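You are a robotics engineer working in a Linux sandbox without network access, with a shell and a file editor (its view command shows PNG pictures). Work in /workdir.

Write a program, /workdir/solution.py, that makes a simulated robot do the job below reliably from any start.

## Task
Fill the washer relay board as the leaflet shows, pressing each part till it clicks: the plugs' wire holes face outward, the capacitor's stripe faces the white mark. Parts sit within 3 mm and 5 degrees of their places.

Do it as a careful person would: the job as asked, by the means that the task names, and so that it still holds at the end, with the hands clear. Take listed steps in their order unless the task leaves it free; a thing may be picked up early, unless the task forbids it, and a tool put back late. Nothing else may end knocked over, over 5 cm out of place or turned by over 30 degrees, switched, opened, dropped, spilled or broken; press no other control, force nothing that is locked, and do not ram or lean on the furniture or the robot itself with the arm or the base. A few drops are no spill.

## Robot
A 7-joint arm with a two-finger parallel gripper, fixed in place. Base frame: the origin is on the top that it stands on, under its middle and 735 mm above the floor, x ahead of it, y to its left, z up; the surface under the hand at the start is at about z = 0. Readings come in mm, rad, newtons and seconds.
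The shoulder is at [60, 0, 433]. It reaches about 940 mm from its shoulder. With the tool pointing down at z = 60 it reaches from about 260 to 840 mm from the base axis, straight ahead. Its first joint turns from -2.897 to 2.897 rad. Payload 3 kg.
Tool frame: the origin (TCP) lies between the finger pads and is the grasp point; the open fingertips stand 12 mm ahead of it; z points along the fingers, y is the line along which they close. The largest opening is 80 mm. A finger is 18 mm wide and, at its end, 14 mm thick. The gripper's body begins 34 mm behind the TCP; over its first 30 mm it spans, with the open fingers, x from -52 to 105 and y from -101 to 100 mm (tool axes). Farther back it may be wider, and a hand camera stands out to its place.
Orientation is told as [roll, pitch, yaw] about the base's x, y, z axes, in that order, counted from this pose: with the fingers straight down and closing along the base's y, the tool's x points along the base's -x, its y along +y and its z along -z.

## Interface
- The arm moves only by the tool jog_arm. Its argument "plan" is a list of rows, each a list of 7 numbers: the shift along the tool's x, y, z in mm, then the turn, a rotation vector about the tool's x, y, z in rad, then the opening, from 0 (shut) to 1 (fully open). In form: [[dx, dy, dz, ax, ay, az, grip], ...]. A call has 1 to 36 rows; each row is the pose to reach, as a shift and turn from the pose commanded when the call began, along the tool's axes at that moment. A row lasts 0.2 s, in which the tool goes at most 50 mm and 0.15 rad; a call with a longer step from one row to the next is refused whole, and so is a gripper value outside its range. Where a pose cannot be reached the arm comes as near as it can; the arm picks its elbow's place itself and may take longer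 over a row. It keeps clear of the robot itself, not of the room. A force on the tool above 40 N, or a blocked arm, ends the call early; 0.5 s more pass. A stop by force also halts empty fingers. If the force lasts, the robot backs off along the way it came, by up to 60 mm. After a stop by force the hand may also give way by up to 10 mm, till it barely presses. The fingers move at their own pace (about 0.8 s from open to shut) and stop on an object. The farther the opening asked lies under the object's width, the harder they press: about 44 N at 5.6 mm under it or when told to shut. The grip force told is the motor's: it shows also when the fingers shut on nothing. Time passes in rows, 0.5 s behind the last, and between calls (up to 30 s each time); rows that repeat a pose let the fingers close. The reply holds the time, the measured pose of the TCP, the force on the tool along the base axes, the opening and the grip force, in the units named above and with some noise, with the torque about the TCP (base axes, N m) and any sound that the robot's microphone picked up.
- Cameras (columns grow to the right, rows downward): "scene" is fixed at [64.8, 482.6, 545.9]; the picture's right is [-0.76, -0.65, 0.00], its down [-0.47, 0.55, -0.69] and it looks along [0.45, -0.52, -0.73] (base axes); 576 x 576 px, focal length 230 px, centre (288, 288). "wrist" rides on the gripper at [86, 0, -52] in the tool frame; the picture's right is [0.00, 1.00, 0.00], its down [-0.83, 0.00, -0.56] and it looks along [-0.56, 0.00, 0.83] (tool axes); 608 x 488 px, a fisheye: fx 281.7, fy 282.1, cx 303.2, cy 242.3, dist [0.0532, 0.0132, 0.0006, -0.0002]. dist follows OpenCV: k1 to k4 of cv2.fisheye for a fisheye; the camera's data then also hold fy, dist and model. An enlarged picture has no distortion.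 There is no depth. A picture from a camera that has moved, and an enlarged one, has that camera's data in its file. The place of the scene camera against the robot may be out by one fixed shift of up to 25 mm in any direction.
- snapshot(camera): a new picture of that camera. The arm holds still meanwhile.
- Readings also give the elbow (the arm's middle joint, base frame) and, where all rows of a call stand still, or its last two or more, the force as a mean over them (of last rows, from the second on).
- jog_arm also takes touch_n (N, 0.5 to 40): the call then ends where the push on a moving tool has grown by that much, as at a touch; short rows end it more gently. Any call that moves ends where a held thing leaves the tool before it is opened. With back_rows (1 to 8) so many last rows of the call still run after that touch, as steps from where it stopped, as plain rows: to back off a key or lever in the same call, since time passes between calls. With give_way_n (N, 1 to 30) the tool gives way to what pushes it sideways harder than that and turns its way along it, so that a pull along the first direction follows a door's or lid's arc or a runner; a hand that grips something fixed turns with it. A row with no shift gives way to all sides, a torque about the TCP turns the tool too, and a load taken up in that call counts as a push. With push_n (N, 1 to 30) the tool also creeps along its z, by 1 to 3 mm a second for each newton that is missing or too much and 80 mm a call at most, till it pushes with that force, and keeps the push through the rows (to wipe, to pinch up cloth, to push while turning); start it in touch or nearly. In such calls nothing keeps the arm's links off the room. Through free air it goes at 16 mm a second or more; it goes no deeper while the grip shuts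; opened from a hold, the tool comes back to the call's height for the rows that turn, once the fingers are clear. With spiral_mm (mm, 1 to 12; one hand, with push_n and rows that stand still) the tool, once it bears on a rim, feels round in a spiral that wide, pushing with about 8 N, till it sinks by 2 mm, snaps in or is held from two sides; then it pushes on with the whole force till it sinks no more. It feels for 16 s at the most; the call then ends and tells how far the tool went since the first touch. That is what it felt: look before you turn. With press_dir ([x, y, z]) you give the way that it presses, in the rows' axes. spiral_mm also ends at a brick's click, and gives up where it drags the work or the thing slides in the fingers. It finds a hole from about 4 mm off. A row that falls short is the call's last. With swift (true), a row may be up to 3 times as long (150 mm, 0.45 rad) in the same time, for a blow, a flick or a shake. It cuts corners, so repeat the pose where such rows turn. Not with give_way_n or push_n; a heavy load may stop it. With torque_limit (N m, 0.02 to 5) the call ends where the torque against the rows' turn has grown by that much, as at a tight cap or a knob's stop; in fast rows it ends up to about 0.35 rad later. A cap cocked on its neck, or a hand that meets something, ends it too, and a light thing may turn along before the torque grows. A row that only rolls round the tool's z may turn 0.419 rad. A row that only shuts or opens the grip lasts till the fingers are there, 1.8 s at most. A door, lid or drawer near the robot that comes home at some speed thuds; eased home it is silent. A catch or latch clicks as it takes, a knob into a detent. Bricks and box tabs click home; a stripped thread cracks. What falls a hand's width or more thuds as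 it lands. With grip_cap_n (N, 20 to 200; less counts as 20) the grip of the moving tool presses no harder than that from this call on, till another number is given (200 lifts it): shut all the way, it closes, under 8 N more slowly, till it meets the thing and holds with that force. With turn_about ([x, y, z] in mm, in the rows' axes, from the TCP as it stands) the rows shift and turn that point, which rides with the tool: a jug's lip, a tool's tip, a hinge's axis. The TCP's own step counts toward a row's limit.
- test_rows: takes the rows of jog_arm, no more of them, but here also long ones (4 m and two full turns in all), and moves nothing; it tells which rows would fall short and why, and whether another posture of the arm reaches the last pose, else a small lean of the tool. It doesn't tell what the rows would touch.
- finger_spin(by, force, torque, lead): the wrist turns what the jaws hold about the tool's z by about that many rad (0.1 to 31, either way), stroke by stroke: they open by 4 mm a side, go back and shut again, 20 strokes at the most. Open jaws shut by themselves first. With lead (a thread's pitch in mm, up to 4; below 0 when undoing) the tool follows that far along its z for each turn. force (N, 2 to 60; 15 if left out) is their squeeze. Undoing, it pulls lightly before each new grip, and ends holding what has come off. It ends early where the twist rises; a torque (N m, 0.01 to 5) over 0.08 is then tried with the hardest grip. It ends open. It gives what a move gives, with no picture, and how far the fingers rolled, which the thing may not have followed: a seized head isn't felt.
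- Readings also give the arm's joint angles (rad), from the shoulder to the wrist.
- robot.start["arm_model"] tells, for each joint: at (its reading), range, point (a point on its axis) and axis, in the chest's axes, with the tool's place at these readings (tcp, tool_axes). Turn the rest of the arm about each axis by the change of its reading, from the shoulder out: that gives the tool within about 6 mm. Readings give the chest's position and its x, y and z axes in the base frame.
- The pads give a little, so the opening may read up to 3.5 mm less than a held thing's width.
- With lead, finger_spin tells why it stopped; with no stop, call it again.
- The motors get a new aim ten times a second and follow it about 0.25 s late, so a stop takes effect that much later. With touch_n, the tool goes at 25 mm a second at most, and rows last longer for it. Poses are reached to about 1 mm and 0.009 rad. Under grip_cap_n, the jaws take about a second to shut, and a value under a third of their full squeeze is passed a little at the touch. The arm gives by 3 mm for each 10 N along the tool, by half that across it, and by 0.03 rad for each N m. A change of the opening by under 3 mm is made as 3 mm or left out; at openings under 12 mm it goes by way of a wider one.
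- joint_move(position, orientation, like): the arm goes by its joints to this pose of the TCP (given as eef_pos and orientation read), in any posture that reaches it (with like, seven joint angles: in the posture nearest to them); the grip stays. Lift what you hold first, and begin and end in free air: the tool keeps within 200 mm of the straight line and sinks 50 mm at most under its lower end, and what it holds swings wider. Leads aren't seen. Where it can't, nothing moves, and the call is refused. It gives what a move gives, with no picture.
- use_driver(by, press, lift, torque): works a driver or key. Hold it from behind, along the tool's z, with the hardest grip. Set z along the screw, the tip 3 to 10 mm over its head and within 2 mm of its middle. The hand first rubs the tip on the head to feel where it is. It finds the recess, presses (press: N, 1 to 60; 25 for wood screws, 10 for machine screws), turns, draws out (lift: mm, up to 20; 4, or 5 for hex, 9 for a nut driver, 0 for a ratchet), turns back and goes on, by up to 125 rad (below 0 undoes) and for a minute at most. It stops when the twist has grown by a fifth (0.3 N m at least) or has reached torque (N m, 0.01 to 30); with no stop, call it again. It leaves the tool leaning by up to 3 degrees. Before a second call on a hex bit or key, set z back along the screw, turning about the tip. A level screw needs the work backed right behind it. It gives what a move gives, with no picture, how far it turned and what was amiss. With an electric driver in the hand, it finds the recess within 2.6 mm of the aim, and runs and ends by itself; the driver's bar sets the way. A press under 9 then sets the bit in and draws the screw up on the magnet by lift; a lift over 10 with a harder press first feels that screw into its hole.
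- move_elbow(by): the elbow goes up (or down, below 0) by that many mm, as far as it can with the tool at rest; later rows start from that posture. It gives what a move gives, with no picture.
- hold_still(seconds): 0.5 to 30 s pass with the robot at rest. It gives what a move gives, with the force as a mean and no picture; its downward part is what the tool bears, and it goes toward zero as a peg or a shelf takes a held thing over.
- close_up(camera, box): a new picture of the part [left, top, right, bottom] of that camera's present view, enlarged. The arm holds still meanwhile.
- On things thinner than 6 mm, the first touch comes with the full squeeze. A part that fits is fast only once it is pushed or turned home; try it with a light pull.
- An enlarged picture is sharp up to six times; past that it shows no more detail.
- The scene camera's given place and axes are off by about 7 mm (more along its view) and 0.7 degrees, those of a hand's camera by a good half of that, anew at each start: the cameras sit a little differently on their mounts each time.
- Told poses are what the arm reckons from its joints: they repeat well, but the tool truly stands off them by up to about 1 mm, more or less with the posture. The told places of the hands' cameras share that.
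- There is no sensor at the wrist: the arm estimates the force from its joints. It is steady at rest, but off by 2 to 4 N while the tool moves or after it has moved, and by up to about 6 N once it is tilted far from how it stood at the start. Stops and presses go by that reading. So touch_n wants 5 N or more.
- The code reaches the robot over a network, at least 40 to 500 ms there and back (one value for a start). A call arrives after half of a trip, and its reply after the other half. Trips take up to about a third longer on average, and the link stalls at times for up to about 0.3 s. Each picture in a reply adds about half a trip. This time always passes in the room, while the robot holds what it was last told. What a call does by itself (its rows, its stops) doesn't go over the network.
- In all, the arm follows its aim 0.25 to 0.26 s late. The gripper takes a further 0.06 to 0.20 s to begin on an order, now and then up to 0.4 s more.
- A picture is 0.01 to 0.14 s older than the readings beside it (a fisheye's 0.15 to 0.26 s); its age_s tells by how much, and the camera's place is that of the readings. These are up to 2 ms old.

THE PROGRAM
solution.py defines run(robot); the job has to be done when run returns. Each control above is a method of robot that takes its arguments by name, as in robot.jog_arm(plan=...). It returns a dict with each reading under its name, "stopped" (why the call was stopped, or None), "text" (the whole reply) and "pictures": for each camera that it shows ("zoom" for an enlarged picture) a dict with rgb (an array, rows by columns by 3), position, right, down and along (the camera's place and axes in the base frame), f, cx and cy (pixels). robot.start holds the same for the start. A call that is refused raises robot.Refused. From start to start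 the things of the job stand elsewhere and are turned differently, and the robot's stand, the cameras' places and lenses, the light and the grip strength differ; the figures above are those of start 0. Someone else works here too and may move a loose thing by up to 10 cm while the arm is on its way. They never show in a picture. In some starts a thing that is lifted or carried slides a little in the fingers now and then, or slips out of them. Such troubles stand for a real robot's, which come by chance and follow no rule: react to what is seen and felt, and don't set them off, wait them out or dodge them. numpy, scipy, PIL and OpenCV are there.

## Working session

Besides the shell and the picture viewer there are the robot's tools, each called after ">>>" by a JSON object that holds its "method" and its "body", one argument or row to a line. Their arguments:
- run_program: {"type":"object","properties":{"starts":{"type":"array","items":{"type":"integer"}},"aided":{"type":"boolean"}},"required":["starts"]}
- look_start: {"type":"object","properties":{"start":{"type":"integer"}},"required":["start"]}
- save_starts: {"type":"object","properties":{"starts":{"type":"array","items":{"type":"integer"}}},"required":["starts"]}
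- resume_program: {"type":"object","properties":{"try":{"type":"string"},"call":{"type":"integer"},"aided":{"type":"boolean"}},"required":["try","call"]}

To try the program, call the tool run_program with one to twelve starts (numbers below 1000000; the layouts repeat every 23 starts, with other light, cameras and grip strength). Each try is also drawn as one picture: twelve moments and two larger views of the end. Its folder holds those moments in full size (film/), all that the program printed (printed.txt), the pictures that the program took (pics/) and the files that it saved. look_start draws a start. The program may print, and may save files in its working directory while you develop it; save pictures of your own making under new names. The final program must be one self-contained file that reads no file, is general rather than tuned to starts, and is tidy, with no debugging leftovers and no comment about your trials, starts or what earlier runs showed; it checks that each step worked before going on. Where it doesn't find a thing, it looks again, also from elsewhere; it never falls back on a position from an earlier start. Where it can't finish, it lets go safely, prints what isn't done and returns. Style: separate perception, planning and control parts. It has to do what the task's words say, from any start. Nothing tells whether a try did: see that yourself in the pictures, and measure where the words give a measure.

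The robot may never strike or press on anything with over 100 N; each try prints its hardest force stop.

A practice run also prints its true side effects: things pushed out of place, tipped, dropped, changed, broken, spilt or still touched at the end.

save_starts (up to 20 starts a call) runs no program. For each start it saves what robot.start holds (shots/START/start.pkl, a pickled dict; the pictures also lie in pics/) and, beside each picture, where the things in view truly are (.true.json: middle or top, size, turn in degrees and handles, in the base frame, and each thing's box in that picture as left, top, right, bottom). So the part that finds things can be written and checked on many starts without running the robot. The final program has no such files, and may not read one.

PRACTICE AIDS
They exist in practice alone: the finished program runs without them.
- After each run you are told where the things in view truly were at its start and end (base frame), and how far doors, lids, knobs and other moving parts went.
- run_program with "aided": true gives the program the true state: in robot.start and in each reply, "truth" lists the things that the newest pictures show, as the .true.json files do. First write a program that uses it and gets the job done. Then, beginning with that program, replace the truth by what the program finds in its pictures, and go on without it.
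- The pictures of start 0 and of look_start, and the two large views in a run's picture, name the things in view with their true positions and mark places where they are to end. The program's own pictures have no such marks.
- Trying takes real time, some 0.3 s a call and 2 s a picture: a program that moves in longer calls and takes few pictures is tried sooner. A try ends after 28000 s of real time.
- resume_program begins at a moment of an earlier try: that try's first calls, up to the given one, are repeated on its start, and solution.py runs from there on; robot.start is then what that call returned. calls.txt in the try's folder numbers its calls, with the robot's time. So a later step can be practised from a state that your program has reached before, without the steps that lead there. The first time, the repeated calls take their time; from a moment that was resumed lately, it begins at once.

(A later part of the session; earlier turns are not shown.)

```bash
cd /workdir && wc -l src/*.py && ls dev && ls runs 2>/dev/null; ls
```

```text
   132 src/a_geometry.py
   109 src/b_robot.py
    72 src/c_job.py
   266 src/d_views.py
   122 src/e_board.py
   242 src/f_parts.py
   149 src/g_marks.py
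    49 src/h_spots.py
   105 src/i_clutter.py
   192 src/p_motion.py
   178 src/q_scene.py
   284 src/r_moves.py
   164 src/s_slides.py
   111 src/t_arm.py
   229 src/u_observer.py
   207 src/v_hand.py
   110 src/w_job.py
  2721 total
base.py
collect.py
data.py
dev2.py
ed.py
exp1.py
exp2.py
fitboard.py
fitboard2.py
layouts.py
lib.py
m1.py
mkscenes.py
mont.py
montc.py
run_collect.py
sum.sh
t_board.py
t_dims.py
t_locate.py
t_plan.py
t_slide.py
tab3.py
trace.py
002_start1
004_start22
005_start22
006_start21
007_start22
008_start22
009_start113
009_start114
010_start100
010_start101
010_start102
010_start92
010_start93
010_start94
010_start95
010_start96
010_start97
010_start98
010_start99
011_start103
011_start104
011_start105
011_start106
011_start107
011_start108
011_start109
011_start110
011_start111
011_start112
011_start113
012_start110
013_start100
014_start100
015_start120
015_start133
016_start120
016_start133
017_start138
017_start139
017_start140
017_start141
017_start159
017_start160
build.sh
data
dev
pics
runs
shots
solution.py
src
src_v1
start0
tab.py
tab2.py
```

```bash
cd /workdir && cat src/s_slides.py
```

```text
# ======================================================================================
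# Planning: sliding the fixture where the robot's stand is in the hand's way
# ======================================================================================

FRICTION_RADIUS = 170.0
SLIDE_STEP, MOST_STEPS, PUSH_GAP = 10.0, 36, 7.0
STAND_SHADOW = STAND.grown((0, 0, 300))
PLATE_EDGE = Wire.drawn(rectangle(*2 * PLATE.half[:2]), PLATE_TOP / 2, 16).points
# The outline of the room that the upright hand takes over the sockets, in the board's axes.
HAND_SHADOW = Wire.drawn([(176, 64), (-174, 64), (-174, -68), (-86, -68), (-86, -94), (86, -94), (86, -68), (176, -68)],
                         0, 12).points


class Stroke:
    """A push square on the plate's edge, given by a point and the inward normal there in the board's axes."""

    def __init__(self, contact, inward):
        self.contact, self.inward = contact, inward
        spin = np.cross(contact, inward) / FRICTION_RADIUS ** 2
        share = SLIDE_STEP / np.linalg.norm(inward + np.cross(spin, contact))
        step = pose(turn(spin * share), turn(spin * share / 2) @ inward * share)
        self.course = np.array([np.linalg.matrix_power(step, count) for count in range(MOST_STEPS + 1)])
        self.trouble = 0.5 + (1.0 + np.arange(MOST_STEPS + 1) / 4) * abs(inward[0]) + np.arange(MOST_STEPS + 1) / 25

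    def tools(self, tilt):
        """Poses on the board at which the shut fingertips touch the edge."""
        for closing in np.array([0, 180, 90, 270, 30, 60, 120, 150, 210, 240, 300, 330]) * DEG:
            tool = tool_pose(np.zeros(3), closing, tilt, 3.2)
            tips = apply(tool, finger_points(0))
            tips = tips[tips[:, 2] < PLATE_TOP + 2]
            ahead = tips @ self.inward
            yield shifted(tool, (self.contact - tips[ahead > ahead.max() - 1].mean(0)) * (1, 1, 0))


STROKES = [Stroke(side * axis * (axis @ PLATE.half) + across * place, -side * axis)
           for axis, across, places in ((Y, X, np.arange(-315, 316, 35)), (X, Y, (-40, 0, 40)))
           for side in (-1, 1) for place in places]


@dataclass
class Push:
    """A stroke through some poses of the board, with the tool's pose on the board and the way down to the edge."""
    stroke: Stroke
    boards: np.ndarray
    tool: np.ndarray
    reach: Reach


def carried(boards, points):
    """Points that are given in the board's axes, for each of many poses of the board."""
    return np.einsum("bij,nj->bni", boards[:, :3, :3], np.reshape(points, (-1, 3))) + boards[:, None, :3, 3]


def furniture_distance(scene, points):
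    return np.min([box.distance(points) for box in scene.furniture], 0)


def plate_rooms(scene, boards):
    """For each of many poses, the plate's room to spare from the heaps, the furniture and the robot's pedestal."""
    edge = carried(boards, PLATE_EDGE)
    return np.stack([12 - scene.heaps.height(edge), furniture_distance(scene, edge) - 14,
                     np.linalg.norm(edge[..., :2], axis=-1) - PEDESTAL.half[0] - 22], -1).min(1)


def free_courses(scene, board):
    """The strokes that the hand may come at, each with its poses from a given one on till the plate meets something."""
    least = np.minimum(plate_rooms(scene, np.array([board, scene.home])).min(0) - (8, 1, 1), 0)
    for stroke in STROKES:
        if STAND_SHADOW.distance(apply(board, stroke.contact - 16 * stroke.inward)) > 20:
            boards = board @ stroke.course
            yield stroke, boards[np.logical_and.accumulate((plate_rooms(scene, boards) >= least).all(1))]


def swept_parts(scene, boards, within):
    """The parts on the bench that the plate comes near on its way through some poses."""
    riders = scene.riders()
    return [part for part in scene.loose() if part not in riders
            and any(PLATE.distance(apply(inverse(board), part.skin[::3])).min() < within for board in boards)]


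def pushing(scene, stroke, boards):
    """How the hand can push the board through some poses, or None."""
    riders = scene.riders()
    cleared = riders + swept_parts(scene, boards[1:], -1.5)
    resting = scene.furniture + [part.box for part in scene.loose() if part not in cleared]
    moving = [PLATE, SOCKET_BLOCK] + [part.box.placed(inverse(scene.board)) for part in scene.parts if part.socket or part in riders]
    around = Space([box.grown(5) for box in resting], scene.heaps, 12, scene.mishaps)
    space = around.including([box.placed(boards[0]) for box in moving])

    def goes_through(tool, joints):
        for board in boards[::-3][::-1]:
            before, joints = joints, around.nearest_posture(board @ tool, joints) if around.hand_room(board @ tool, 0) > 0 else None
            if joints is None or np.abs(joints - before).max() > 0.45:
                return False
        return True

    for tilt in np.array([0, -14, 14, -26, 28, 38]) * DEG:
        pushes = [Push(stroke, boards, tool, space.reach(boards[0] @ shifted(tool, -stroke.inward * PUSH_GAP), [0], 36))
                  for tool in stroke.tools(tilt)]
        for push in sorted((push for push in pushes if push.reach), key=lambda push: round(push.reach.costs.min(), 1))[:4]:
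            if push.reach.costs.min() < 2.2 and goes_through(push.tool, push.reach.joints[push.reach.costs.argmin()]):
                return push
    return None


def plan_slide(scene, grief):
    """The one or two pushes that lessen a grief, told for many poses of the board, most beyond their own trouble."""
    options = [(grief(scene.board[None])[0], [])]

    def add(before, trouble, stroke, boards):
        costs = trouble + stroke.trouble[:len(boards)] + grief(boards)
        options.append((costs.min(), before + [(stroke, boards[:costs.argmin() + 1])]))

    for first, boards in free_courses(scene, scene.board):
        add([], 0, first, boards)
        if pushing(scene, first, boards[:2]):
            for count in (2, 4, 7, 11, 16, 23):
                if count < len(boards) and first.trouble[count] + 0.5 < min(options[0][0], 6):
                    for second, further in free_courses(scene, boards[count]):
                        add([(first, boards[:count + 1])], first.trouble[count] + 0.2, second, further)
    found = {}
    for _, legs in sorted(options, key=lambda option: option[0]):
        for stroke, boards in legs:
            if (stroke, boards.tobytes()) not in found:
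                found[stroke, boards.tobytes()] = pushing(scene, stroke, boards)
            if not found[stroke, boards.tobytes()]:
                break
        else:
            return [found[stroke, boards.tobytes()] for stroke, boards in legs]


def lack_of_room(scene, urgency, stuck=None):
    """A grief: how much the stand and the furniture cramp the sockets, the parts on the plate, and a stuck part."""
    riders = scene.riders()
    middles = [apply(inverse(scene.board), part.middle) for part in riders]
    weights = np.array([8 if part is stuck else 0.5 for part in riders])

    def grief(boards):
        points = carried(boards, middles)
        cramped = np.maximum(62 - STAND_SHADOW.distance(points), 0) / 30 + np.maximum(75 - furniture_distance(scene, points), 0) / 50
        overlap = np.maximum(8 - STAND_SHADOW.distance(carried(boards, HAND_SHADOW)).min(1), 0)
        return urgency * (overlap / 8 + cramped @ weights)
    return grief


def out_of_place(scene):
    """A grief: how far the fixture is from where it stood at first."""
    def grief(boards):
        marks = X * FRICTION_RADIUS * np.array([[1], [-1]])
        offsets = carried(boards, marks) - apply(scene.home, marks)
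        return np.maximum(np.sqrt((offsets ** 2).sum(-1).mean(-1)) - 6, 0) / 8
    return grief


def can_be_filled(scene):
    """Whether the hand has room to fill each empty socket when its turn comes."""
    fixture = [box.placed(scene.board) for box in (PLATE, SOCKET_BLOCK)] + scene.furniture
    for socket in scene.empty_sockets():
        fitted = [other.kind.box.placed(scene.board @ other.seat) for other in SOCKETS[:SOCKETS.index(socket)]]
        if not any(seating_reaches(Space(fixture + fitted, scene.heaps, 35), scene.board, socket)):
            return False
    return True
```

```bash
cd /workdir && cat src/w_job.py src/v_hand.py
```

```text
# ======================================================================================
# The job, step by step
# ======================================================================================

MOST_MOVES, MOST_PUSHES = 20, 14


class Fitter:
    """Fills the sockets in the leaflet's order, and leaves the bench as it was."""

    def __init__(self, arm):
        self.arm, self.observer = arm, Observer(arm)
        self.scene = self.hand = None
        self.unsettled = False

    def work(self):
        self.observer.survey()
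        self.scene, self.hand = self.observer.scene, Hand(self.arm, self.observer)
        self.observer.search()
        for socket in SOCKETS:
            if not self.fill(socket):
                break
        self.attempt(self.slide, out_of_place(self.scene))
        self.attempt(self.hand.withdraw)

    def attempt(self, action, *arguments):
        """Does something and gives its result, or gets clear and gives None if it goes wrong."""
        try:
            return action(*arguments)
        except Blocked as trouble:
            print(f"Trouble: {trouble}.")
            self.scene.mishaps += [] if trouble.tool is None else [trouble.tool]
            self.unsettled = True
            self.hand.recover()
            return None

    def fill(self, socket):
        for count in range(MOST_MOVES):
            if count % 7 == 6 or not can_be_filled(self.scene):
                self.attempt(self.slide, lack_of_room(self.scene, 1 + count / 3))
            self.attempt(self.advance, socket)
            if socket not in self.scene.empty_sockets():
                return True
        return False

    def catch_up(self):
        """Makes sure of the board's place after a mishap, and of how the parts lie."""
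        if self.unsettled:
            self.unsettled = False
            self.observer.measure_board()
        self.observer.inspect_all()

    def advance(self, socket):
        """Does the next thing that brings a socket nearer to being filled."""
        scene = self.scene
        self.catch_up()
        if socket.kind in scene.missing():
            self.observer.search()
        parts = sorted(scene.loose(socket.kind), key=lambda part: (not part.sure, not part.upright, -part.last_moved))
        if not parts:
            raise Blocked(f"no {socket.kind.name} is found")
        if not any(self.move(part, socket) for part in parts):
            self.free(parts[0])

    def move(self, part, socket=None):
        """Brings a part a move nearer to a socket, or else onto free ground. Tells whether there was a way."""
        move = plan_move(self.scene, part, socket, self.arm.joints, self.arm.opening)
        if move:
            part.last_moved = self.arm.reply["t"]
            self.hand.make(move)
        return bool(move)

    def free(self, part):
        """Makes room round a part that the hand can't get at."""
        scene = self.scene
        if part in scene.riders() and STAND_SHADOW.distance(part.middle) < 55 and self.slide(lack_of_room(scene, 1, part)):
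            return
        neighbours = [other for other in scene.loose() if other is not part and gap(other.place, part.place)[0] < 75]
        neighbours.sort(key=lambda other: gap(other.place, part.place)[0])
        if not any(self.move(other) for other in [*neighbours, part]):
            part.doubt()
            raise Blocked(f"there is no way to take the {part.kind.name}")

    def slide(self, grief):
        """Pushes the fixture as long as that lessens a grief, after clearing its way. Tells whether it was pushed."""
        scene, pushed = self.scene, False
        for _ in range(MOST_PUSHES):
            self.catch_up()
            pushes = plan_slide(scene, grief)
            if not pushes:
                break
            scene.kept_free = list(np.concatenate([push.boards[::2] for push in pushes]))
            cleared = [self.attempt(self.move, part) for part in swept_parts(scene, scene.kept_free, -1.5)]
            scene.kept_free = []
            if not any(cleared):
                self.attempt(self.hand.push, pushes[0])
                pushed = True
        return pushed


def run(robot):
    fitter = Fitter(Arm(robot))
    try:
        fitter.work()
    except Blocked as trouble:
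        print(f"Stopped: {trouble}.")
    empty = fitter.scene.empty_sockets() if fitter.scene else SOCKETS
    print("Not done: " + ", ".join(socket.name for socket in empty) if empty else "The board is filled.")


# ======================================================================================
# Control: taking parts, setting them down and pressing them home
# ======================================================================================

TOUCH = 8.0
PRESSES = (29.0, 37.0)
LONGEST_PUSH, ARM_GIVE = 13, 2.5


class Hand:
    """Carries out moves, and checks each stage by sight, by feel or by ear."""

    def __init__(self, arm, observer):
        self.arm, self.observer, self.scene = arm, observer, observer.scene
        self.part, self.held = None, None

    def make(self, move):
        self.take(move)
        self.travel(move.bring)
        if move.socket:
            self.fit(move)
        else:
            self.set_down(move.bring, move.held)

    def take(self, move):
        arm, part, reach = self.arm, move.part, move.take
        arm.grip(reach.opening)
        arm.follow(move.way)
        if not self.observer.confirm(part):
            raise Blocked(f"the {part.kind.name} isn't as it was")
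        tool = part.place @ inverse(move.held)
        arm.line(shifted(tool, reach.back))
        if not arm.line(tool, step=5, touch_n=TOUCH + 1):
            part.doubt()
            arm.line(shifted(tool, reach.back), step=10)
            raise Blocked(f"the fingers met something on their way to the {part.kind.name}", reach.tool)
        held = squeezed(part.kind, inverse(arm.tool) @ part.place)
        arm.grip(0)
        if not self.fits_the_jaws(part.kind, held):
            part.doubt()
            arm.grip(reach.opening)
            arm.line(shifted(tool, reach.back), step=10)
            raise Blocked(f"the fingers didn't close on the {part.kind.name} as they should", reach.tool)
        self.part, self.held = part, held
        self.scene.parts.remove(part)
        if not arm.line(shifted(tool, reach.back), step=10):
            raise Blocked(f"the {part.kind.name} didn't come up", reach.tool)

    def fits_the_jaws(self, kind, held):
        return -4.0 < self.arm.opening - width_of(kind, held) < 2.0

    def travel(self, reach):
        """Goes to the start of a reach, with the part that is held."""
        arm, load = self.arm, self.part and load_of(self.part.kind, self.held)
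        order = np.argsort(reach.costs_from(arm.joints))
        ways = (self.scene.space(give=give).path(arm.joints, reach.joints[index], arm.opening, load)
                for give in (0, 35) for index in (order[0], order[len(order) // 2]))
        way = next((way for way in ways if way is not None), None)
        if way is None:
            raise Blocked("there is no clear way", reach.tool)
        arm.follow(way)

    def look_at_load(self):
        if not self.fits_the_jaws(self.part.kind, self.held):
            raise Blocked(f"the {self.part.kind.name} has slipped")
        self.held = self.observer.measure_held(self.part.kind, self.held)

    def let_go(self, place, opening, back):
        """Opens the fingers and draws back, leaving the part at about a pose."""
        part, self.part = self.part, None
        part.place = place
        self.scene.parts.append(part)
        self.arm.relax()
        self.arm.grip(opening)
        self.arm.line(shifted(self.arm.aim, back), step=9)
        return part

    def set_down(self, reach, planned):
        """Lowers the held part till it touches the ground, leaning as it was planned to, and lets it go."""
        arm, kind = self.arm, self.part.kind
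        self.look_at_load()
        ground = apply(reach.tool @ planned, part_skin(kind))[:, 2].min()
        swing = turn_vector(self.held[:3, :3] @ planned[:3, :3].T)[1]
        space = self.scene.space(give=35)
        for share in (1, 0.5, 0):
            tool = reach.tool @ pose(turn(Y * -swing * share))
            tool = shifted(tool, Z * (ground - apply(tool @ self.held, part_skin(kind))[:, 2].min()))
            if space.hand_room(tool, reach.opening) > -FINGER_MARGIN:
                break
        if not arm.line(shifted(tool, Z * 4), step=6, touch_n=TOUCH + 2):
            arm.line(reach.start, step=10)
            raise Blocked(f"the place for the {kind.name} isn't free", reach.tool)
        arm.line(shifted(tool, Z * -2), step=1, touch_n=6)
        self.let_go(coming_to_rest(kind, tool @ self.held), reach.opening, reach.back).doubt()

    def fit(self, move):
        """Brings the held part into its socket and presses it till it clicks."""
        arm, socket, kind = self.arm, move.socket, self.part.kind
        for _ in range(3):
            self.look_at_load()
            board = self.observer.measure_socket(socket, [kind.box.grown(1).placed(arm.tool @ self.held)])
            seat = nearest_seat(board, socket, move.bring.tool @ self.held)
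            tool = seat @ inverse(self.held)
            if self.scene.space(give=35).hand_room(self.scene.board @ inverse(board) @ tool, move.bring.opening) < -1.5:
                raise Blocked(f"the {kind.name} sits badly in the fingers")
            clicks = arm.clicks
            depth = self.press(tool)
            if arm.clicks > clicks or depth < 2:
                break
            arm.relax()
            arm.line(move.bring.start, step=9)
        else:
            raise Blocked(f"the {kind.name} doesn't go into {socket.name}", move.bring.tool)
        part = self.let_go(self.scene.board @ inverse(board) @ seat, move.bring.opening, move.bring.back)
        if arm.clicks == clicks:
            self.press_on_top(part, move.bring.tool)
        if arm.clicks == clicks and not self.observer.finds_seated(part, socket):
            raise Blocked(f"the {kind.name} doesn't sit in {socket.name}")
        part.socket, part.views = socket, []

    def press(self, tool):
        """Lowers the held part towards its seat, feels for the socket if it meets the rim, and presses.

        Gives the height over the seat at which the tool ended.
        """
        arm, clicks = self.arm, self.arm.clicks

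        def height():
            return arm.tool[2, 3] - tool[2, 3]

        arm.line(shifted(tool, Z * 20))
        if not arm.line(shifted(tool, Z * 8), step=4, touch_n=TOUCH + 2):
            return height()
        arm.line(shifted(tool, Z * -5), step=1, touch_n=TOUCH)
        if height() > 3 and arm.clicks == clicks:
            arm.rows([arm.aim] * 4, push_n=28, spiral_mm=4, press_dir=(-Z @ arm.aim[:3, :3]).tolist())
        for force in PRESSES:
            if arm.clicks == clicks and height() < 3:
                arm.line(shifted(arm.aim, Z * -12), step=1, touch_n=force)
        return height()

    def press_on_top(self, part, like):
        """Presses a part home with the shut fingertips."""
        arm = self.arm
        tips = finger_points(0) @ like[:3, :3].T
        lowest = tips[tips[:, 2] < tips[:, 2].min() + 1].mean(0)
        tool = pose(like[:3, :3], part.middle + Z * part.kind.half[2] - lowest)
        arm.grip(0)
        arm.line(shifted(tool, Z * 12))
        arm.line(shifted(tool, Z * -12), step=1, touch_n=PRESSES[-1])
        arm.line(shifted(tool, Z * 25), step=9)
        arm.grip(40)

    def push(self, push):
        """Pushes the fixture along the first stretch of a stroke, and looks where it has gone."""
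        arm, scene, reach, boards = self.arm, self.scene, push.reach, push.boards[:LONGEST_PUSH + 1]
        arm.grip(0)
        self.travel(reach)
        if not arm.line(reach.tool, step=5, touch_n=TOUCH + 1):
            arm.line(reach.start, step=10)
            raise Blocked("the fingers met something on their way to the plate's edge", reach.tool)
        for part in swept_parts(scene, boards, 4):
            part.doubt()
        tools = boards @ shifted(push.tool, push.stroke.inward * ARM_GIVE)
        through = arm.rows(list(tools), touch_n=PRESSES[-1])
        reached = np.argmin([gap(tool, arm.tool)[0] for tool in tools])
        scene.move_board(boards[reached])
        back = shifted(arm.tool, scene.board[:3, :3] @ push.stroke.inward * -PUSH_GAP)
        arm.rows([between(back, shifted(back, reach.back), share) for share in np.linspace(0, 1, 5)])
        self.observer.measure_board()
        if not through:
            raise Blocked("the fixture doesn't slide", reach.tool)

    def recover(self):
        """After a mishap: gets clear, and sets down what is still held or notes where it was lost."""
        arm = self.arm
        if self.scene.space(give=35).hand_room(arm.tool, arm.opening) < 3:
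            arm.relax()
            arm.rise(25, touch_n=20)
        if self.part is None:
            return
        if arm.opening < min(self.part.kind.size) - 5:
            self.observer.last_seen.append(arm.tool[:3, 3] * (1, 1, 0))
            self.part = None
            arm.grip(FULL_OPENING / 2)
            return
        self.part.place = arm.tool @ self.held
        for reach in emergency_reaches(self.scene, self.part, self.held, arm.tool):
            try:
                self.travel(reach)
                return self.set_down(reach, self.held)
            except Blocked:
                continue
        self.put_down_here()

    def put_down_here(self):
        """Lowers the held part straight down till it touches something, and lets it go."""
        arm, start = self.arm, self.arm.aim
        arm.line(shifted(start, -Z * start[2, 3]), step=5, touch_n=TOUCH + 2)
        self.let_go(arm.tool @ self.held, arm.opening + 12, start[:3, 3] - arm.tool[:3, 3]).doubt()

    def withdraw(self):
        """Takes the hand up and away from the board."""
        if not self.observer.go_look(self.scene.space(), self.scene.board[:3, 3], overhead_sights(380)):
            self.arm.rise(60, touch_n=20)
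```

```bash
cd /workdir && cat src/u_observer.py src/t_arm.py src/q_scene.py
```

```text
# ======================================================================================
# Control: going to look
# ======================================================================================

ABOVE_THE_BENCH = Space([Box.spanning((-1200, -1200, 0), (1200, 1200, 280))])
OVERVIEWS = np.array([(270, 0, 0), (330, 260, 0), (330, -260, 0), (180, 400, 0), (180, -400, 0)], float)
BOARD_SIDES = [(-90, 65), (190, 55), (-10, 55), (90, 80)]
STATIONS = np.array([(-290, -20, 0), (290, -20, 0)], float)
MORE_STATIONS = np.array([(0, 60, 0), (-280, 190, 0), (280, 190, 0), (-470, -90, 0), (470, -90, 0), (-260, -240, 0),
                          (260, -240, 0)], float)
LEAST_AGREEMENT = 0.45


class Observer:
    """Takes the pictures, and keeps the scene true to them."""

    def __init__(self, arm):
        self.arm, self.scene = arm, None
        self.wide_views, self.scans, self.sightings, self.last_seen = [], [], [], []

    def go_look(self, space, point, sights, **options):
        """Goes to one of some sights. Tells whether that could be done."""
        for _ in range(3):
            way = plan_look(space, self.arm.joints, self.arm.opening, point, sights, **options)
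            if way is None:
                break
            try:
                self.arm.follow(way)
                return True
            except Blocked as trouble:
                space.mishaps.append(trouble.tool)
        return False

    def survey(self):
        """Finds the board, the things round it and the parts."""
        self.arm.rise(max(390 - self.arm.tool[2, 3], 0))
        board = self.find_board()
        for point in apply(board, [(250, 130, 0), (-250, 130, 0)]):
            if self.go_look(ABOVE_THE_BENCH, point, overhead_sights(520)):
                self.wide_views.append(self.arm.snapshot())
        self.map_bench(board)
        views, boards = self.view_board(BOARD_SIDES, 18)
        if len(views) < 2:
            raise Blocked("the board could not be measured")
        self.arm.lens.error, board, _ = calibrate(views, boards)
        self.arm.lens.balance = colour_balance(views, board)
        self.map_bench(board)
        for point in apply(board, STATIONS):
            if self.go_look(self.scene.space(), point, overhead_sights(380)):
                self.wide_views.append(self.arm.snapshot())
                self.scan(point, 0.3)
        self.scene.heaps = Heaps(self.wide_views, board, self.scene.furniture[:-len(FENCE)])
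        self.take_up_sightings()

    def find_board(self):
        """The board's rough pose, seen from high above."""
        for point in OVERVIEWS:
            if self.go_look(ABOVE_THE_BENCH, point, [Sight(swing * DEG, np.pi / 2, 520, abs(swing) / 20) for swing in (0, -30, 30)]):
                board = self.recognise_board(point, 480)
                if board is not None:
                    return board
        raise Blocked("the board was not found")

    def recognise_board(self, point, reach):
        """The board's rough pose, if it is seen from here within reach of a point."""
        self.wide_views.append(self.arm.snapshot())
        for guess in spot_board(self.wide_views[-1], point, reach):
            view = self.arm.close_up(guess[:3, 3], 150)
            board, agreement = fit_board(view, guess, self.scene.fitted_boxes(guess) if self.scene else ())
            if agreement > LEAST_AGREEMENT:
                if not self.scene:
                    self.arm.lens.balance = colour_balance([view], board)
                return level(view, board)
        return None

    def map_bench(self, board):
        leaflet = find_leaflet(self.wide_views, board)
        furniture = [UNSEEN_LEAFLET.placed(board)] if leaflet is None else leaflet_boxes(leaflet)
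        self.scene = Scene(board, furniture, Heaps(self.wide_views, board, furniture))

    def view_board(self, sides, reach):
        """Pictures of the board from some sides, and its pose in each of those that show it well."""
        scene, views, boards = self.scene, [], []
        middle = apply(scene.board, Z * SOCKET_TOP)
        targets = apply(scene.board, [(socket.x, socket.y, SOCKET_TOP) for socket in SOCKETS])
        space = Space([box.grown(reach) for box in scene.boxes()], scene.heaps, -reach, scene.mishaps)
        for side in sides:
            if self.go_look(space, middle, board_sights(scene.board, *side), targets=targets):
                view = self.arm.close_up(middle, 125 + max(reach - 20, 0))
                board, agreement = fit_board(view, scene.board, scene.screens(middle, within=160), reach, reach / 5 * DEG)
                if agreement > LEAST_AGREEMENT:
                    views.append(view)
                    boards.append(board)
        return views, boards

    def measure_board(self):
        """Finds the board again after it may have moved. Parts on the plate go along with it."""
        scene = self.scene
        for side in BOARD_SIDES[:3]:
            views, boards = self.view_board([side], 24)
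            if views:
                return scene.move_board(level(views[0], boards[0]))
        middle = scene.board[:3, 3]
        if self.go_look(scene.space(), middle, overhead_sights(430)):
            board = self.recognise_board(middle, 170)
            if board is not None:
                return scene.move_board(board)
        raise Blocked("the board was not found again")

    def scan(self, point, weakest, on_board=False):
        """Notes what could be a missing part among the things that are seen from here round a point."""
        scene, view, near = self.scene, self.arm.close_up(point, 240), []
        self.scans.append((point, view))
        for spot in find_spots(view, scene.board, point, 235, scene.furniture):
            kinds = [kind for kind in spot.kinds if kind in scene.missing()]
            over_board = FRAME.placed(scene.board).distance(spot.point) < 4
            if (spot.strength < weakest or not kinds or over_board > on_board or scene.part_at(spot.point, 17)
                    or not scene.is_open_ground(spot.point)):
                continue
            around = spot.point + grid((-24, 24), (-24, 24), [0])
            views = [view for view in near if view.covers(view.pixels(around)).all()][:1] or [self.arm.close_up(spot.point, 45)]
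            near += views
            for kind in kinds:
                place, score = locate(kind, views, spot.point, 13, scene.board, scene.screens(spot.point))
                if score > LEAST_SCORE:
                    self.sightings.append((score, Part(kind, place)))

    def take_up_sightings(self):
        """Adds the likeliest sightings of missing parts to the scene, and checks them from near by."""
        scene = self.scene
        self.sightings.sort(key=lambda sighting: -sighting[0])
        while True:
            for sighting in list(self.sightings):
                if sighting[1].kind in scene.missing() and not scene.part_at(sighting[1].middle, 14):
                    scene.parts.append(sighting[1])
                    self.sightings.remove(sighting)
            count = len(scene.parts)
            self.inspect_all()
            if len(scene.parts) == count:
                return self.sightings.clear()

    def search(self):
        """Looks for the missing parts: where they were last seen, then from more and more other places."""
        scene = self.scene
        stations = apply(scene.board, STATIONS)
        for point in [*self.last_seen[::-1], *stations, *apply(scene.home, MORE_STATIONS), *self.last_seen, *stations]:
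            if not scene.missing():
                break
            before = [view for place, view in self.scans[-12:] if np.linalg.norm(place - point) < 60]
            if self.go_look(scene.space(), point, overhead_sights(380, before)):
                self.scan(point, 0.1, on_board=bool(self.last_seen) or len(before) > 1)
                self.take_up_sightings()
        self.last_seen.clear()

    def lose(self, part, point):
        self.scene.parts.remove(part)
        self.last_seen += [point * (1, 1, 0)] * part.known

    def inspect_all(self):
        waiting = [part for part in self.scene.loose() if not part.sure]
        while waiting:
            part = min(waiting, key=lambda part: np.linalg.norm(part.middle - self.arm.tool[:3, 3]))
            waiting.remove(part)
            self.inspect(part)

    def inspect(self, part):
        """Looks at a part from near by till it is clear how it lies, or that it isn't there."""
        scene, misses = self.scene, 0
        while not part.sure and len(part.views) < MOST_VIEWS:
            screens = scene.screens(part.middle, part) + [FRAME.grown(-1).placed(scene.board)]
            if not self.go_look(scene.space(), part.middle, part_sights(part), targets=part.skin[::5],
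                                screens=[*screens, scene.heaps, *scene.furniture]):
                break
            part.views.append(self.arm.close_up(part.middle, 36))
            if not self.read(part, screens):
                misses += 1
                if misses == 2:
                    return self.lose(part, part.middle)
        part.sure = part.sure or len(part.views) > 2 + misses

    def read(self, part, screens):
        """Takes a part's pose from its pictures, or from the newest alone if it has moved. Tells whether it is there."""
        board = self.scene.board
        for views in (part.views, part.views[-1:])[:len(part.views)]:
            place, score, sure = read_part(part.kind, views, part.middle, board, screens)
            if score > LEAST_SCORE and (part.known or score > 0.8 or not any(
                    locate(kind, views[-2:], place[:3, 3], 5, board, screens)[1] > score + 0.05 for kind in rivals(part.kind))):
                part.place, part.sure, part.views, part.known = place, sure, views, part.known or sure
                return True
        return False

    def confirm(self, part):
        """Takes a last look at a part from above it, and tells whether it still lies as it did."""
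        view = self.arm.close_up(part.middle, 32)
        place, score = relocate(part.kind, view, part.place, 4, self.scene.screens(part.middle, part))
        distance, angle = gap(place, part.place)
        if score < LEAST_SCORE or distance > 4 or angle > 7 * DEG:
            part.doubt()
            return False
        part.place = place
        return True

    def measure_held(self, kind, held):
        """The pose in the tool's frame of the part between the fingers."""
        view = self.arm.close_up(apply(self.arm.tool, held[:3, 3]), 27)
        view.opening = width_of(kind, held) + 2 * HAND_BLUR + 0.4
        held, _ = locate_held(kind, view, held)
        if kind is CAPACITOR and (view.tool @ held)[2, 2] > 0.9:
            held = inverse(view.tool) @ align_vents([view], view.tool @ held)
        return held

    def measure_socket(self, socket, load):
        """The pose of the board as it is seen from above one of its sockets."""
        scene = self.scene
        middle = apply(scene.board, (socket.x, socket.y, SOCKET_TOP))
        view = self.arm.close_up(middle, 85)
        board, agreement = fit_board(view, scene.board, scene.screens(middle, within=250) + load, 4, 0)
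        if agreement < LEAST_AGREEMENT:
            raise Blocked(f"socket {socket.name} isn't where it was")
        return board

    def finds_seated(self, part, socket):
        """Looks at a part anew, and tells whether it sits in a socket the right way round."""
        part.doubt()
        self.inspect(part)
        distance, angle = gap(part.place, nearest_seat(self.scene.board, socket, part.place))
        return part in self.scene.parts and part.sure and distance < 2 and angle < 5 * DEG


# ======================================================================================
# Control: the arm, the fingers and the camera
# ======================================================================================

class Blocked(Exception):
    """A motion could not be planned or did not go as planned; a pose of the tool may be to blame."""

    def __init__(self, why, tool=None):
        super().__init__(why)
        self.tool = tool


class Arm:
    """The robot's controls, with the pose that is commanded and the one that is measured."""

    def __init__(self, robot):
        self.robot, self.lens, self.clicks = robot, Lens(), 0
        self.read(robot.start)
        self.aim, self.grip_aim = self.tool, FULL_OPENING
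        self.fisheye = robot.start["pictures"]["wrist"]
        self.at_rest = True

    def read(self, reply):
        self.reply = reply
        self.tool = pose(Rotation.from_euler("xyz", reply["orientation"]).as_matrix() @ TOOL_DOWN, reply["eef_pos"])
        self.joints = np.array(reply["joint angles"], float)
        self.opening = float(reply["gripper_width"])
        self.force = np.array(reply.get("mean force", reply["force"]), float)
        self.stopped = reply["stopped"] if "stopped" in reply else None
        self.clicks += any(sound in str(reply.get("heard")) for sound in ("snap", "click"))
        return reply

    def rows(self, tools, **options):
        """Goes through tool poses, one to a row. Tells whether it came to the last of them."""
        changes = [inverse(self.aim) @ tool for tool in tools]
        plan = [[*map(float, change[:3, 3]), *map(float, turn_vector(change[:3, :3])), self.grip_aim / FULL_OPENING]
                for change in changes]
        self.read(self.robot.jog_arm(plan=plan, **options))
        if "row's line" in (self.stopped or ""):
            passed = [between(*row, share) for row in zip([self.aim, *tools], tools) for share in np.linspace(0, 1, 13)]
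            self.aim = min(passed, key=lambda tool: gap(tool, self.tool)[0])
        else:
            self.aim = self.tool if self.stopped or "push_n" in options else tools[-1]
        self.at_rest = False
        return not self.stopped

    def line(self, target, step=25.0, rest=0, **options):
        """Goes straight to a pose, by at most a step to a row. Tells whether it came there."""
        distance, angle = gap(self.aim, target)
        count = int(np.ceil(max(distance / step, angle / min(0.13, step / 100), 1)))
        tools = [between(self.aim, target, (index + 1) / count) for index in range(count)] + [target] * rest
        return all(self.rows(tools[first:first + 36], **options) for first in range(0, len(tools), 36))

    def rise(self, height, **options):
        return self.line(shifted(self.aim, Z * height), step=12, **options)

    def relax(self):
        """Stops pushing against whatever the tool bears on."""
        self.rows([self.tool])

    def grip(self, opening):
        self.grip_aim = float(np.clip(opening, 0, FULL_OPENING))
        self.rows([self.aim])

    def follow(self, way):
        """Goes by the joints through a list of postures."""
        for posture in way:
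            self.swing(self.joints, posture)
            distance, angle = gap(self.tool, link_poses(posture)[-1])
            if self.stopped or distance > 6 or angle > 4 * DEG:
                raise Blocked(f"the arm didn't get there ({self.stopped or 'out of reach'})", link_poses(way[-1])[-1])

    def swing(self, start, end):
        """Goes from posture to posture. A long or refused stretch is halved, and a short one is gone by rows."""
        span, tool = np.abs(end - start).max(), link_poses(end)[-1]
        if span < 1.1:
            angles = Rotation.from_matrix(tool[:3, :3] @ TOOL_DOWN).as_euler("xyz")
            try:
                self.read(self.robot.joint_move(position=tool[:3, 3].tolist(), orientation=angles.tolist(), like=end.tolist()))
                self.aim, self.at_rest = self.tool if self.stopped else tool, False
                return
            except self.robot.Refused:
                if span < 0.2:
                    self.line(tool)
                    return
        self.swing(start, (start + end) / 2)
        if not self.stopped:
            self.swing((start + end) / 2, end)

    def settle(self):
        if not self.at_rest:
            self.read(self.robot.hold_still(seconds=0.5))
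            self.at_rest = True

    def snapshot(self):
        self.settle()
        picture = self.robot.snapshot(camera="wrist")["pictures"]["wrist"]
        return View(picture, self.lens, self.tool, self.opening)

    def close_up(self, point, radius):
        """An enlarged picture of what lies within a radius of a point."""
        self.settle()
        wide, camera = View(self.fisheye, self.lens, self.tool, self.opening), self.tool @ CAMERA_MOUNT
        size = np.array(wide.rgb.shape[1::-1])
        half = np.clip(wide.focal[0] * np.arctan2(radius, np.linalg.norm(point - camera[:3, 3])), 50, 190)
        middle = np.clip(wide.pixels(point, camera @ nudge(self.lens.error)), half, size - half)
        box = [int(value) for value in (*(middle - half), *(middle + half))]
        picture = self.robot.close_up(camera="wrist", box=box)["pictures"]["zoom"]
        return View(picture, self.lens, self.tool, self.opening)


# ======================================================================================
# Planning: what is known of the bench, and from where to look at it
# ======================================================================================

# The arm keeps to the part of the bench round the fixture. These boxes fence it in, in the fixture's first axes.
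FENCE = [Box.spanning((-2000, 385, 0), (2000, 900, 2000)), Box.spanning((-1200, -2000, 0), (-610, 900, 2000)),
         Box.spanning((590, -2000, 0), (1500, 900, 260))]
UNSEEN_LEAFLET = Box.spanning((-620, 135, 0), (620, 400, 275))
MOST_VIEWS = 5
SOCKET_BLOCK = Box.spanning((*-FRAME.half[:2], 0), (*FRAME.half[:2], SOCKET_TOP))


@dataclass(eq=False)
class Part:
    """A part on the bench, with the near pictures taken since it last moved. It is sure once they tell how it lies."""
    kind: Kind
    place: np.ndarray
    sure: bool = False
    socket: Socket = None
    views: list = field(default_factory=list)
    known: bool = False
    last_moved: float = 0.0

    def doubt(self):
        self.sure, self.views = False, []

    @property
    def middle(self):
        return self.place[:3, 3]

    @property
    def box(self):
        return self.kind.box.grown(0 if self.sure else 3).placed(self.place)

    @property
    def skin(self):
        return apply(self.place, part_skin(self.kind))

    @property
    def lean(self):
        """How far it is tipped from resting on a face."""
        if self.kind.round:
            return abs(wrap(np.arccos(np.clip(self.place[2, 2], -1, 1)), np.pi / 2))
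        return np.arccos(min(np.abs(self.place[2, :3]).max(), 1))

    @property
    def upright(self):
        return self.place[2, 2] > np.cos(5 * DEG)


class Scene:
    """The fixture, the parts and the other things on the bench."""

    def __init__(self, board, furniture, heaps):
        self.home, self.board, self.heaps = board, board, heaps
        self.furniture = furniture + [box.placed(board) for box in FENCE]
        self.parts = []
        self.mishaps = []
        self.kept_free = []

    def loose(self, kind=None):
        return [part for part in self.parts if part.socket is None and kind in (None, part.kind)]

    def missing(self):
        return [kind for kind in KINDS
                if sum(part.kind is kind for part in self.parts) < sum(socket.kind is kind for socket in SOCKETS)]

    def empty_sockets(self):
        return [socket for socket in SOCKETS if all(part.socket is not socket for part in self.parts)]

    def move_board(self, board):
        """Takes a new pose of the board, along with the fitted parts and the others that ride on the fixture."""
        riders = self.riders()
        for part in self.parts:
            if part.socket or part in riders:
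                part.place, part.views = board @ inverse(self.board) @ part.place, []
        self.board = board

    def riders(self):
        return [part for part in self.loose() if part.skin[:, 2].min() > PLATE_TOP / 2
                and ground_under(part.middle, self.board)[0] > 0]

    def fitted_boxes(self, board):
        return [part.kind.box.placed(board @ part.socket.seat) for part in self.parts if part.socket]

    def boxes(self, without=None):
        return ([box.placed(self.board) for box in (PLATE, SOCKET_BLOCK)]
                + [part.box for part in self.parts if part is not without] + self.furniture)

    def space(self, without=None, give=0.0):
        return Space(self.boxes(without), self.heaps, give, self.mishaps)

    def part_at(self, point, within):
        near = [part for part in self.parts if np.linalg.norm((part.middle - point)[:2]) < within]
        return min(near, key=lambda part: np.linalg.norm(part.middle - point), default=None)

    def is_open_ground(self, point):
        """Whether a point is clear of the heaps and the furniture, so that a part could lie there."""
        return self.heaps.height(point) < 20 and all(box.distance(point) > 0 for box in [*self.furniture, PEDESTAL])

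    def screens(self, point, without=None, within=110):
        """The parts that may hide something near a point."""
        return [part.box for part in self.parts if part is not without and np.linalg.norm(part.middle - point) < within]


@dataclass
class Sight:
    """A way to look at a point: along a bearing and down from an elevation, with the point off the picture's middle."""
    bearing: float
    elevation: float
    distance: float
    cost: float = 0.0
    off_middle: float = 0.0

    def tool(self, point):
        ahead = turn(Z * self.bearing)
        along = ahead @ (np.cos(self.elevation), 0, -np.sin(self.elevation))
        right = ahead @ Y
        axes = np.column_stack([right, np.cross(along, right), along]) @ turn(X * self.off_middle)
        return pose(axes, point - along * self.distance) @ inverse(CAMERA_MOUNT)


BEARINGS = np.arange(0, 360, 20) * DEG


def plan_look(space, joints, opening, point, sights, load=None, targets=None, screens=()):
    """The way to the cheapest of some sights, or None. Sights from which targets are hidden cost more."""
    options = []
    for sight in sights:
        tool = sight.tool(point)
        hidden = 0.0
        if targets is not None:
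            eye = apply(tool, CAMERA_MOUNT[:3, 3])
            hidden = np.any([screen.hides(targets, eye) for screen in [*screens, *BASE_BOXES]], 0).mean()
        if hidden < 0.6:
            options.append((sight.cost + 4 * hidden, tool))
    found = []
    for cost, tool in sorted(options, key=lambda option: option[0]):
        if len(found) >= 14 and cost > min(found)[0] - 0.3:
            break
        reach = space.reach(tool, [opening], load=load) if space.hand_room(tool, opening, load, coarse=True) > 9 else None
        if reach:
            costs = reach.costs_from(joints)
            found.append((cost + costs.min(), tuple(reach.joints[costs.argmin()])))
    ways = (space.path(joints, np.array(posture), opening, load) for _, posture in sorted(found)[:5])
    return next((way for way in ways if way is not None), None)


def overhead_sights(height, before=()):
    """Ways to look down on a point, with the fingers hiding other patches than in the views before."""
    return [Sight(bearing, elevation * DEG, height + extra, (90 - elevation) / 25 + extra / 60
                  + sum(4 * max(turn(Z * bearing) @ Y @ view.told[:3, 0], 0) for view in before), -4 * DEG)
            for elevation in (90, 75, 60) for bearing in BEARINGS for extra in (0, 90)]


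def board_sights(board, bearing, elevation):
    """Ways to look at the whole board from about one side, which is given in its axes."""
    return [Sight(yaw_of(board) + (bearing + swing) * DEG, (elevation + rise) * DEG, 245 + extra,
                  abs(swing) / 20 + rise / 10 + extra / 50, 4 * DEG)
            for swing in (0, -15, 15, -35, 35) for rise in (0, 10) for extra in (0, 45)]


def part_sights(part):
    """Ways to look at a part from near by: from above first, then aslant and from other sides than before."""
    before = [unit(part.middle - view.eye) for view in part.views]
    sights = []
    for elevation, bearing, distance in itertools.product((78, 60, 45, 35), BEARINGS, (170, 220)):
        along = turn(Z * bearing) @ (np.cos(elevation * DEG), 0, -np.sin(elevation * DEG))
        cost = (distance - 170) / 70 + sum(6 * max(along @ old - 0.72, 0) / 0.28 for old in before)
        if not before:
            cost += (78 - elevation) / 22
        else:
            wanted = part.place[:3, 1 if abs(part.place[2, 2]) > 0.7 else 2]
            cost += abs(elevation - 45) / 25 + (len(before) < 3) * 1.5 * (1 - abs(unit(along * (1, 1, 0)) @ wanted))
        sights.append(Sight(bearing, elevation * DEG, distance, cost, -4 * DEG if elevation < 70 else 6 * DEG))
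    return sights
```

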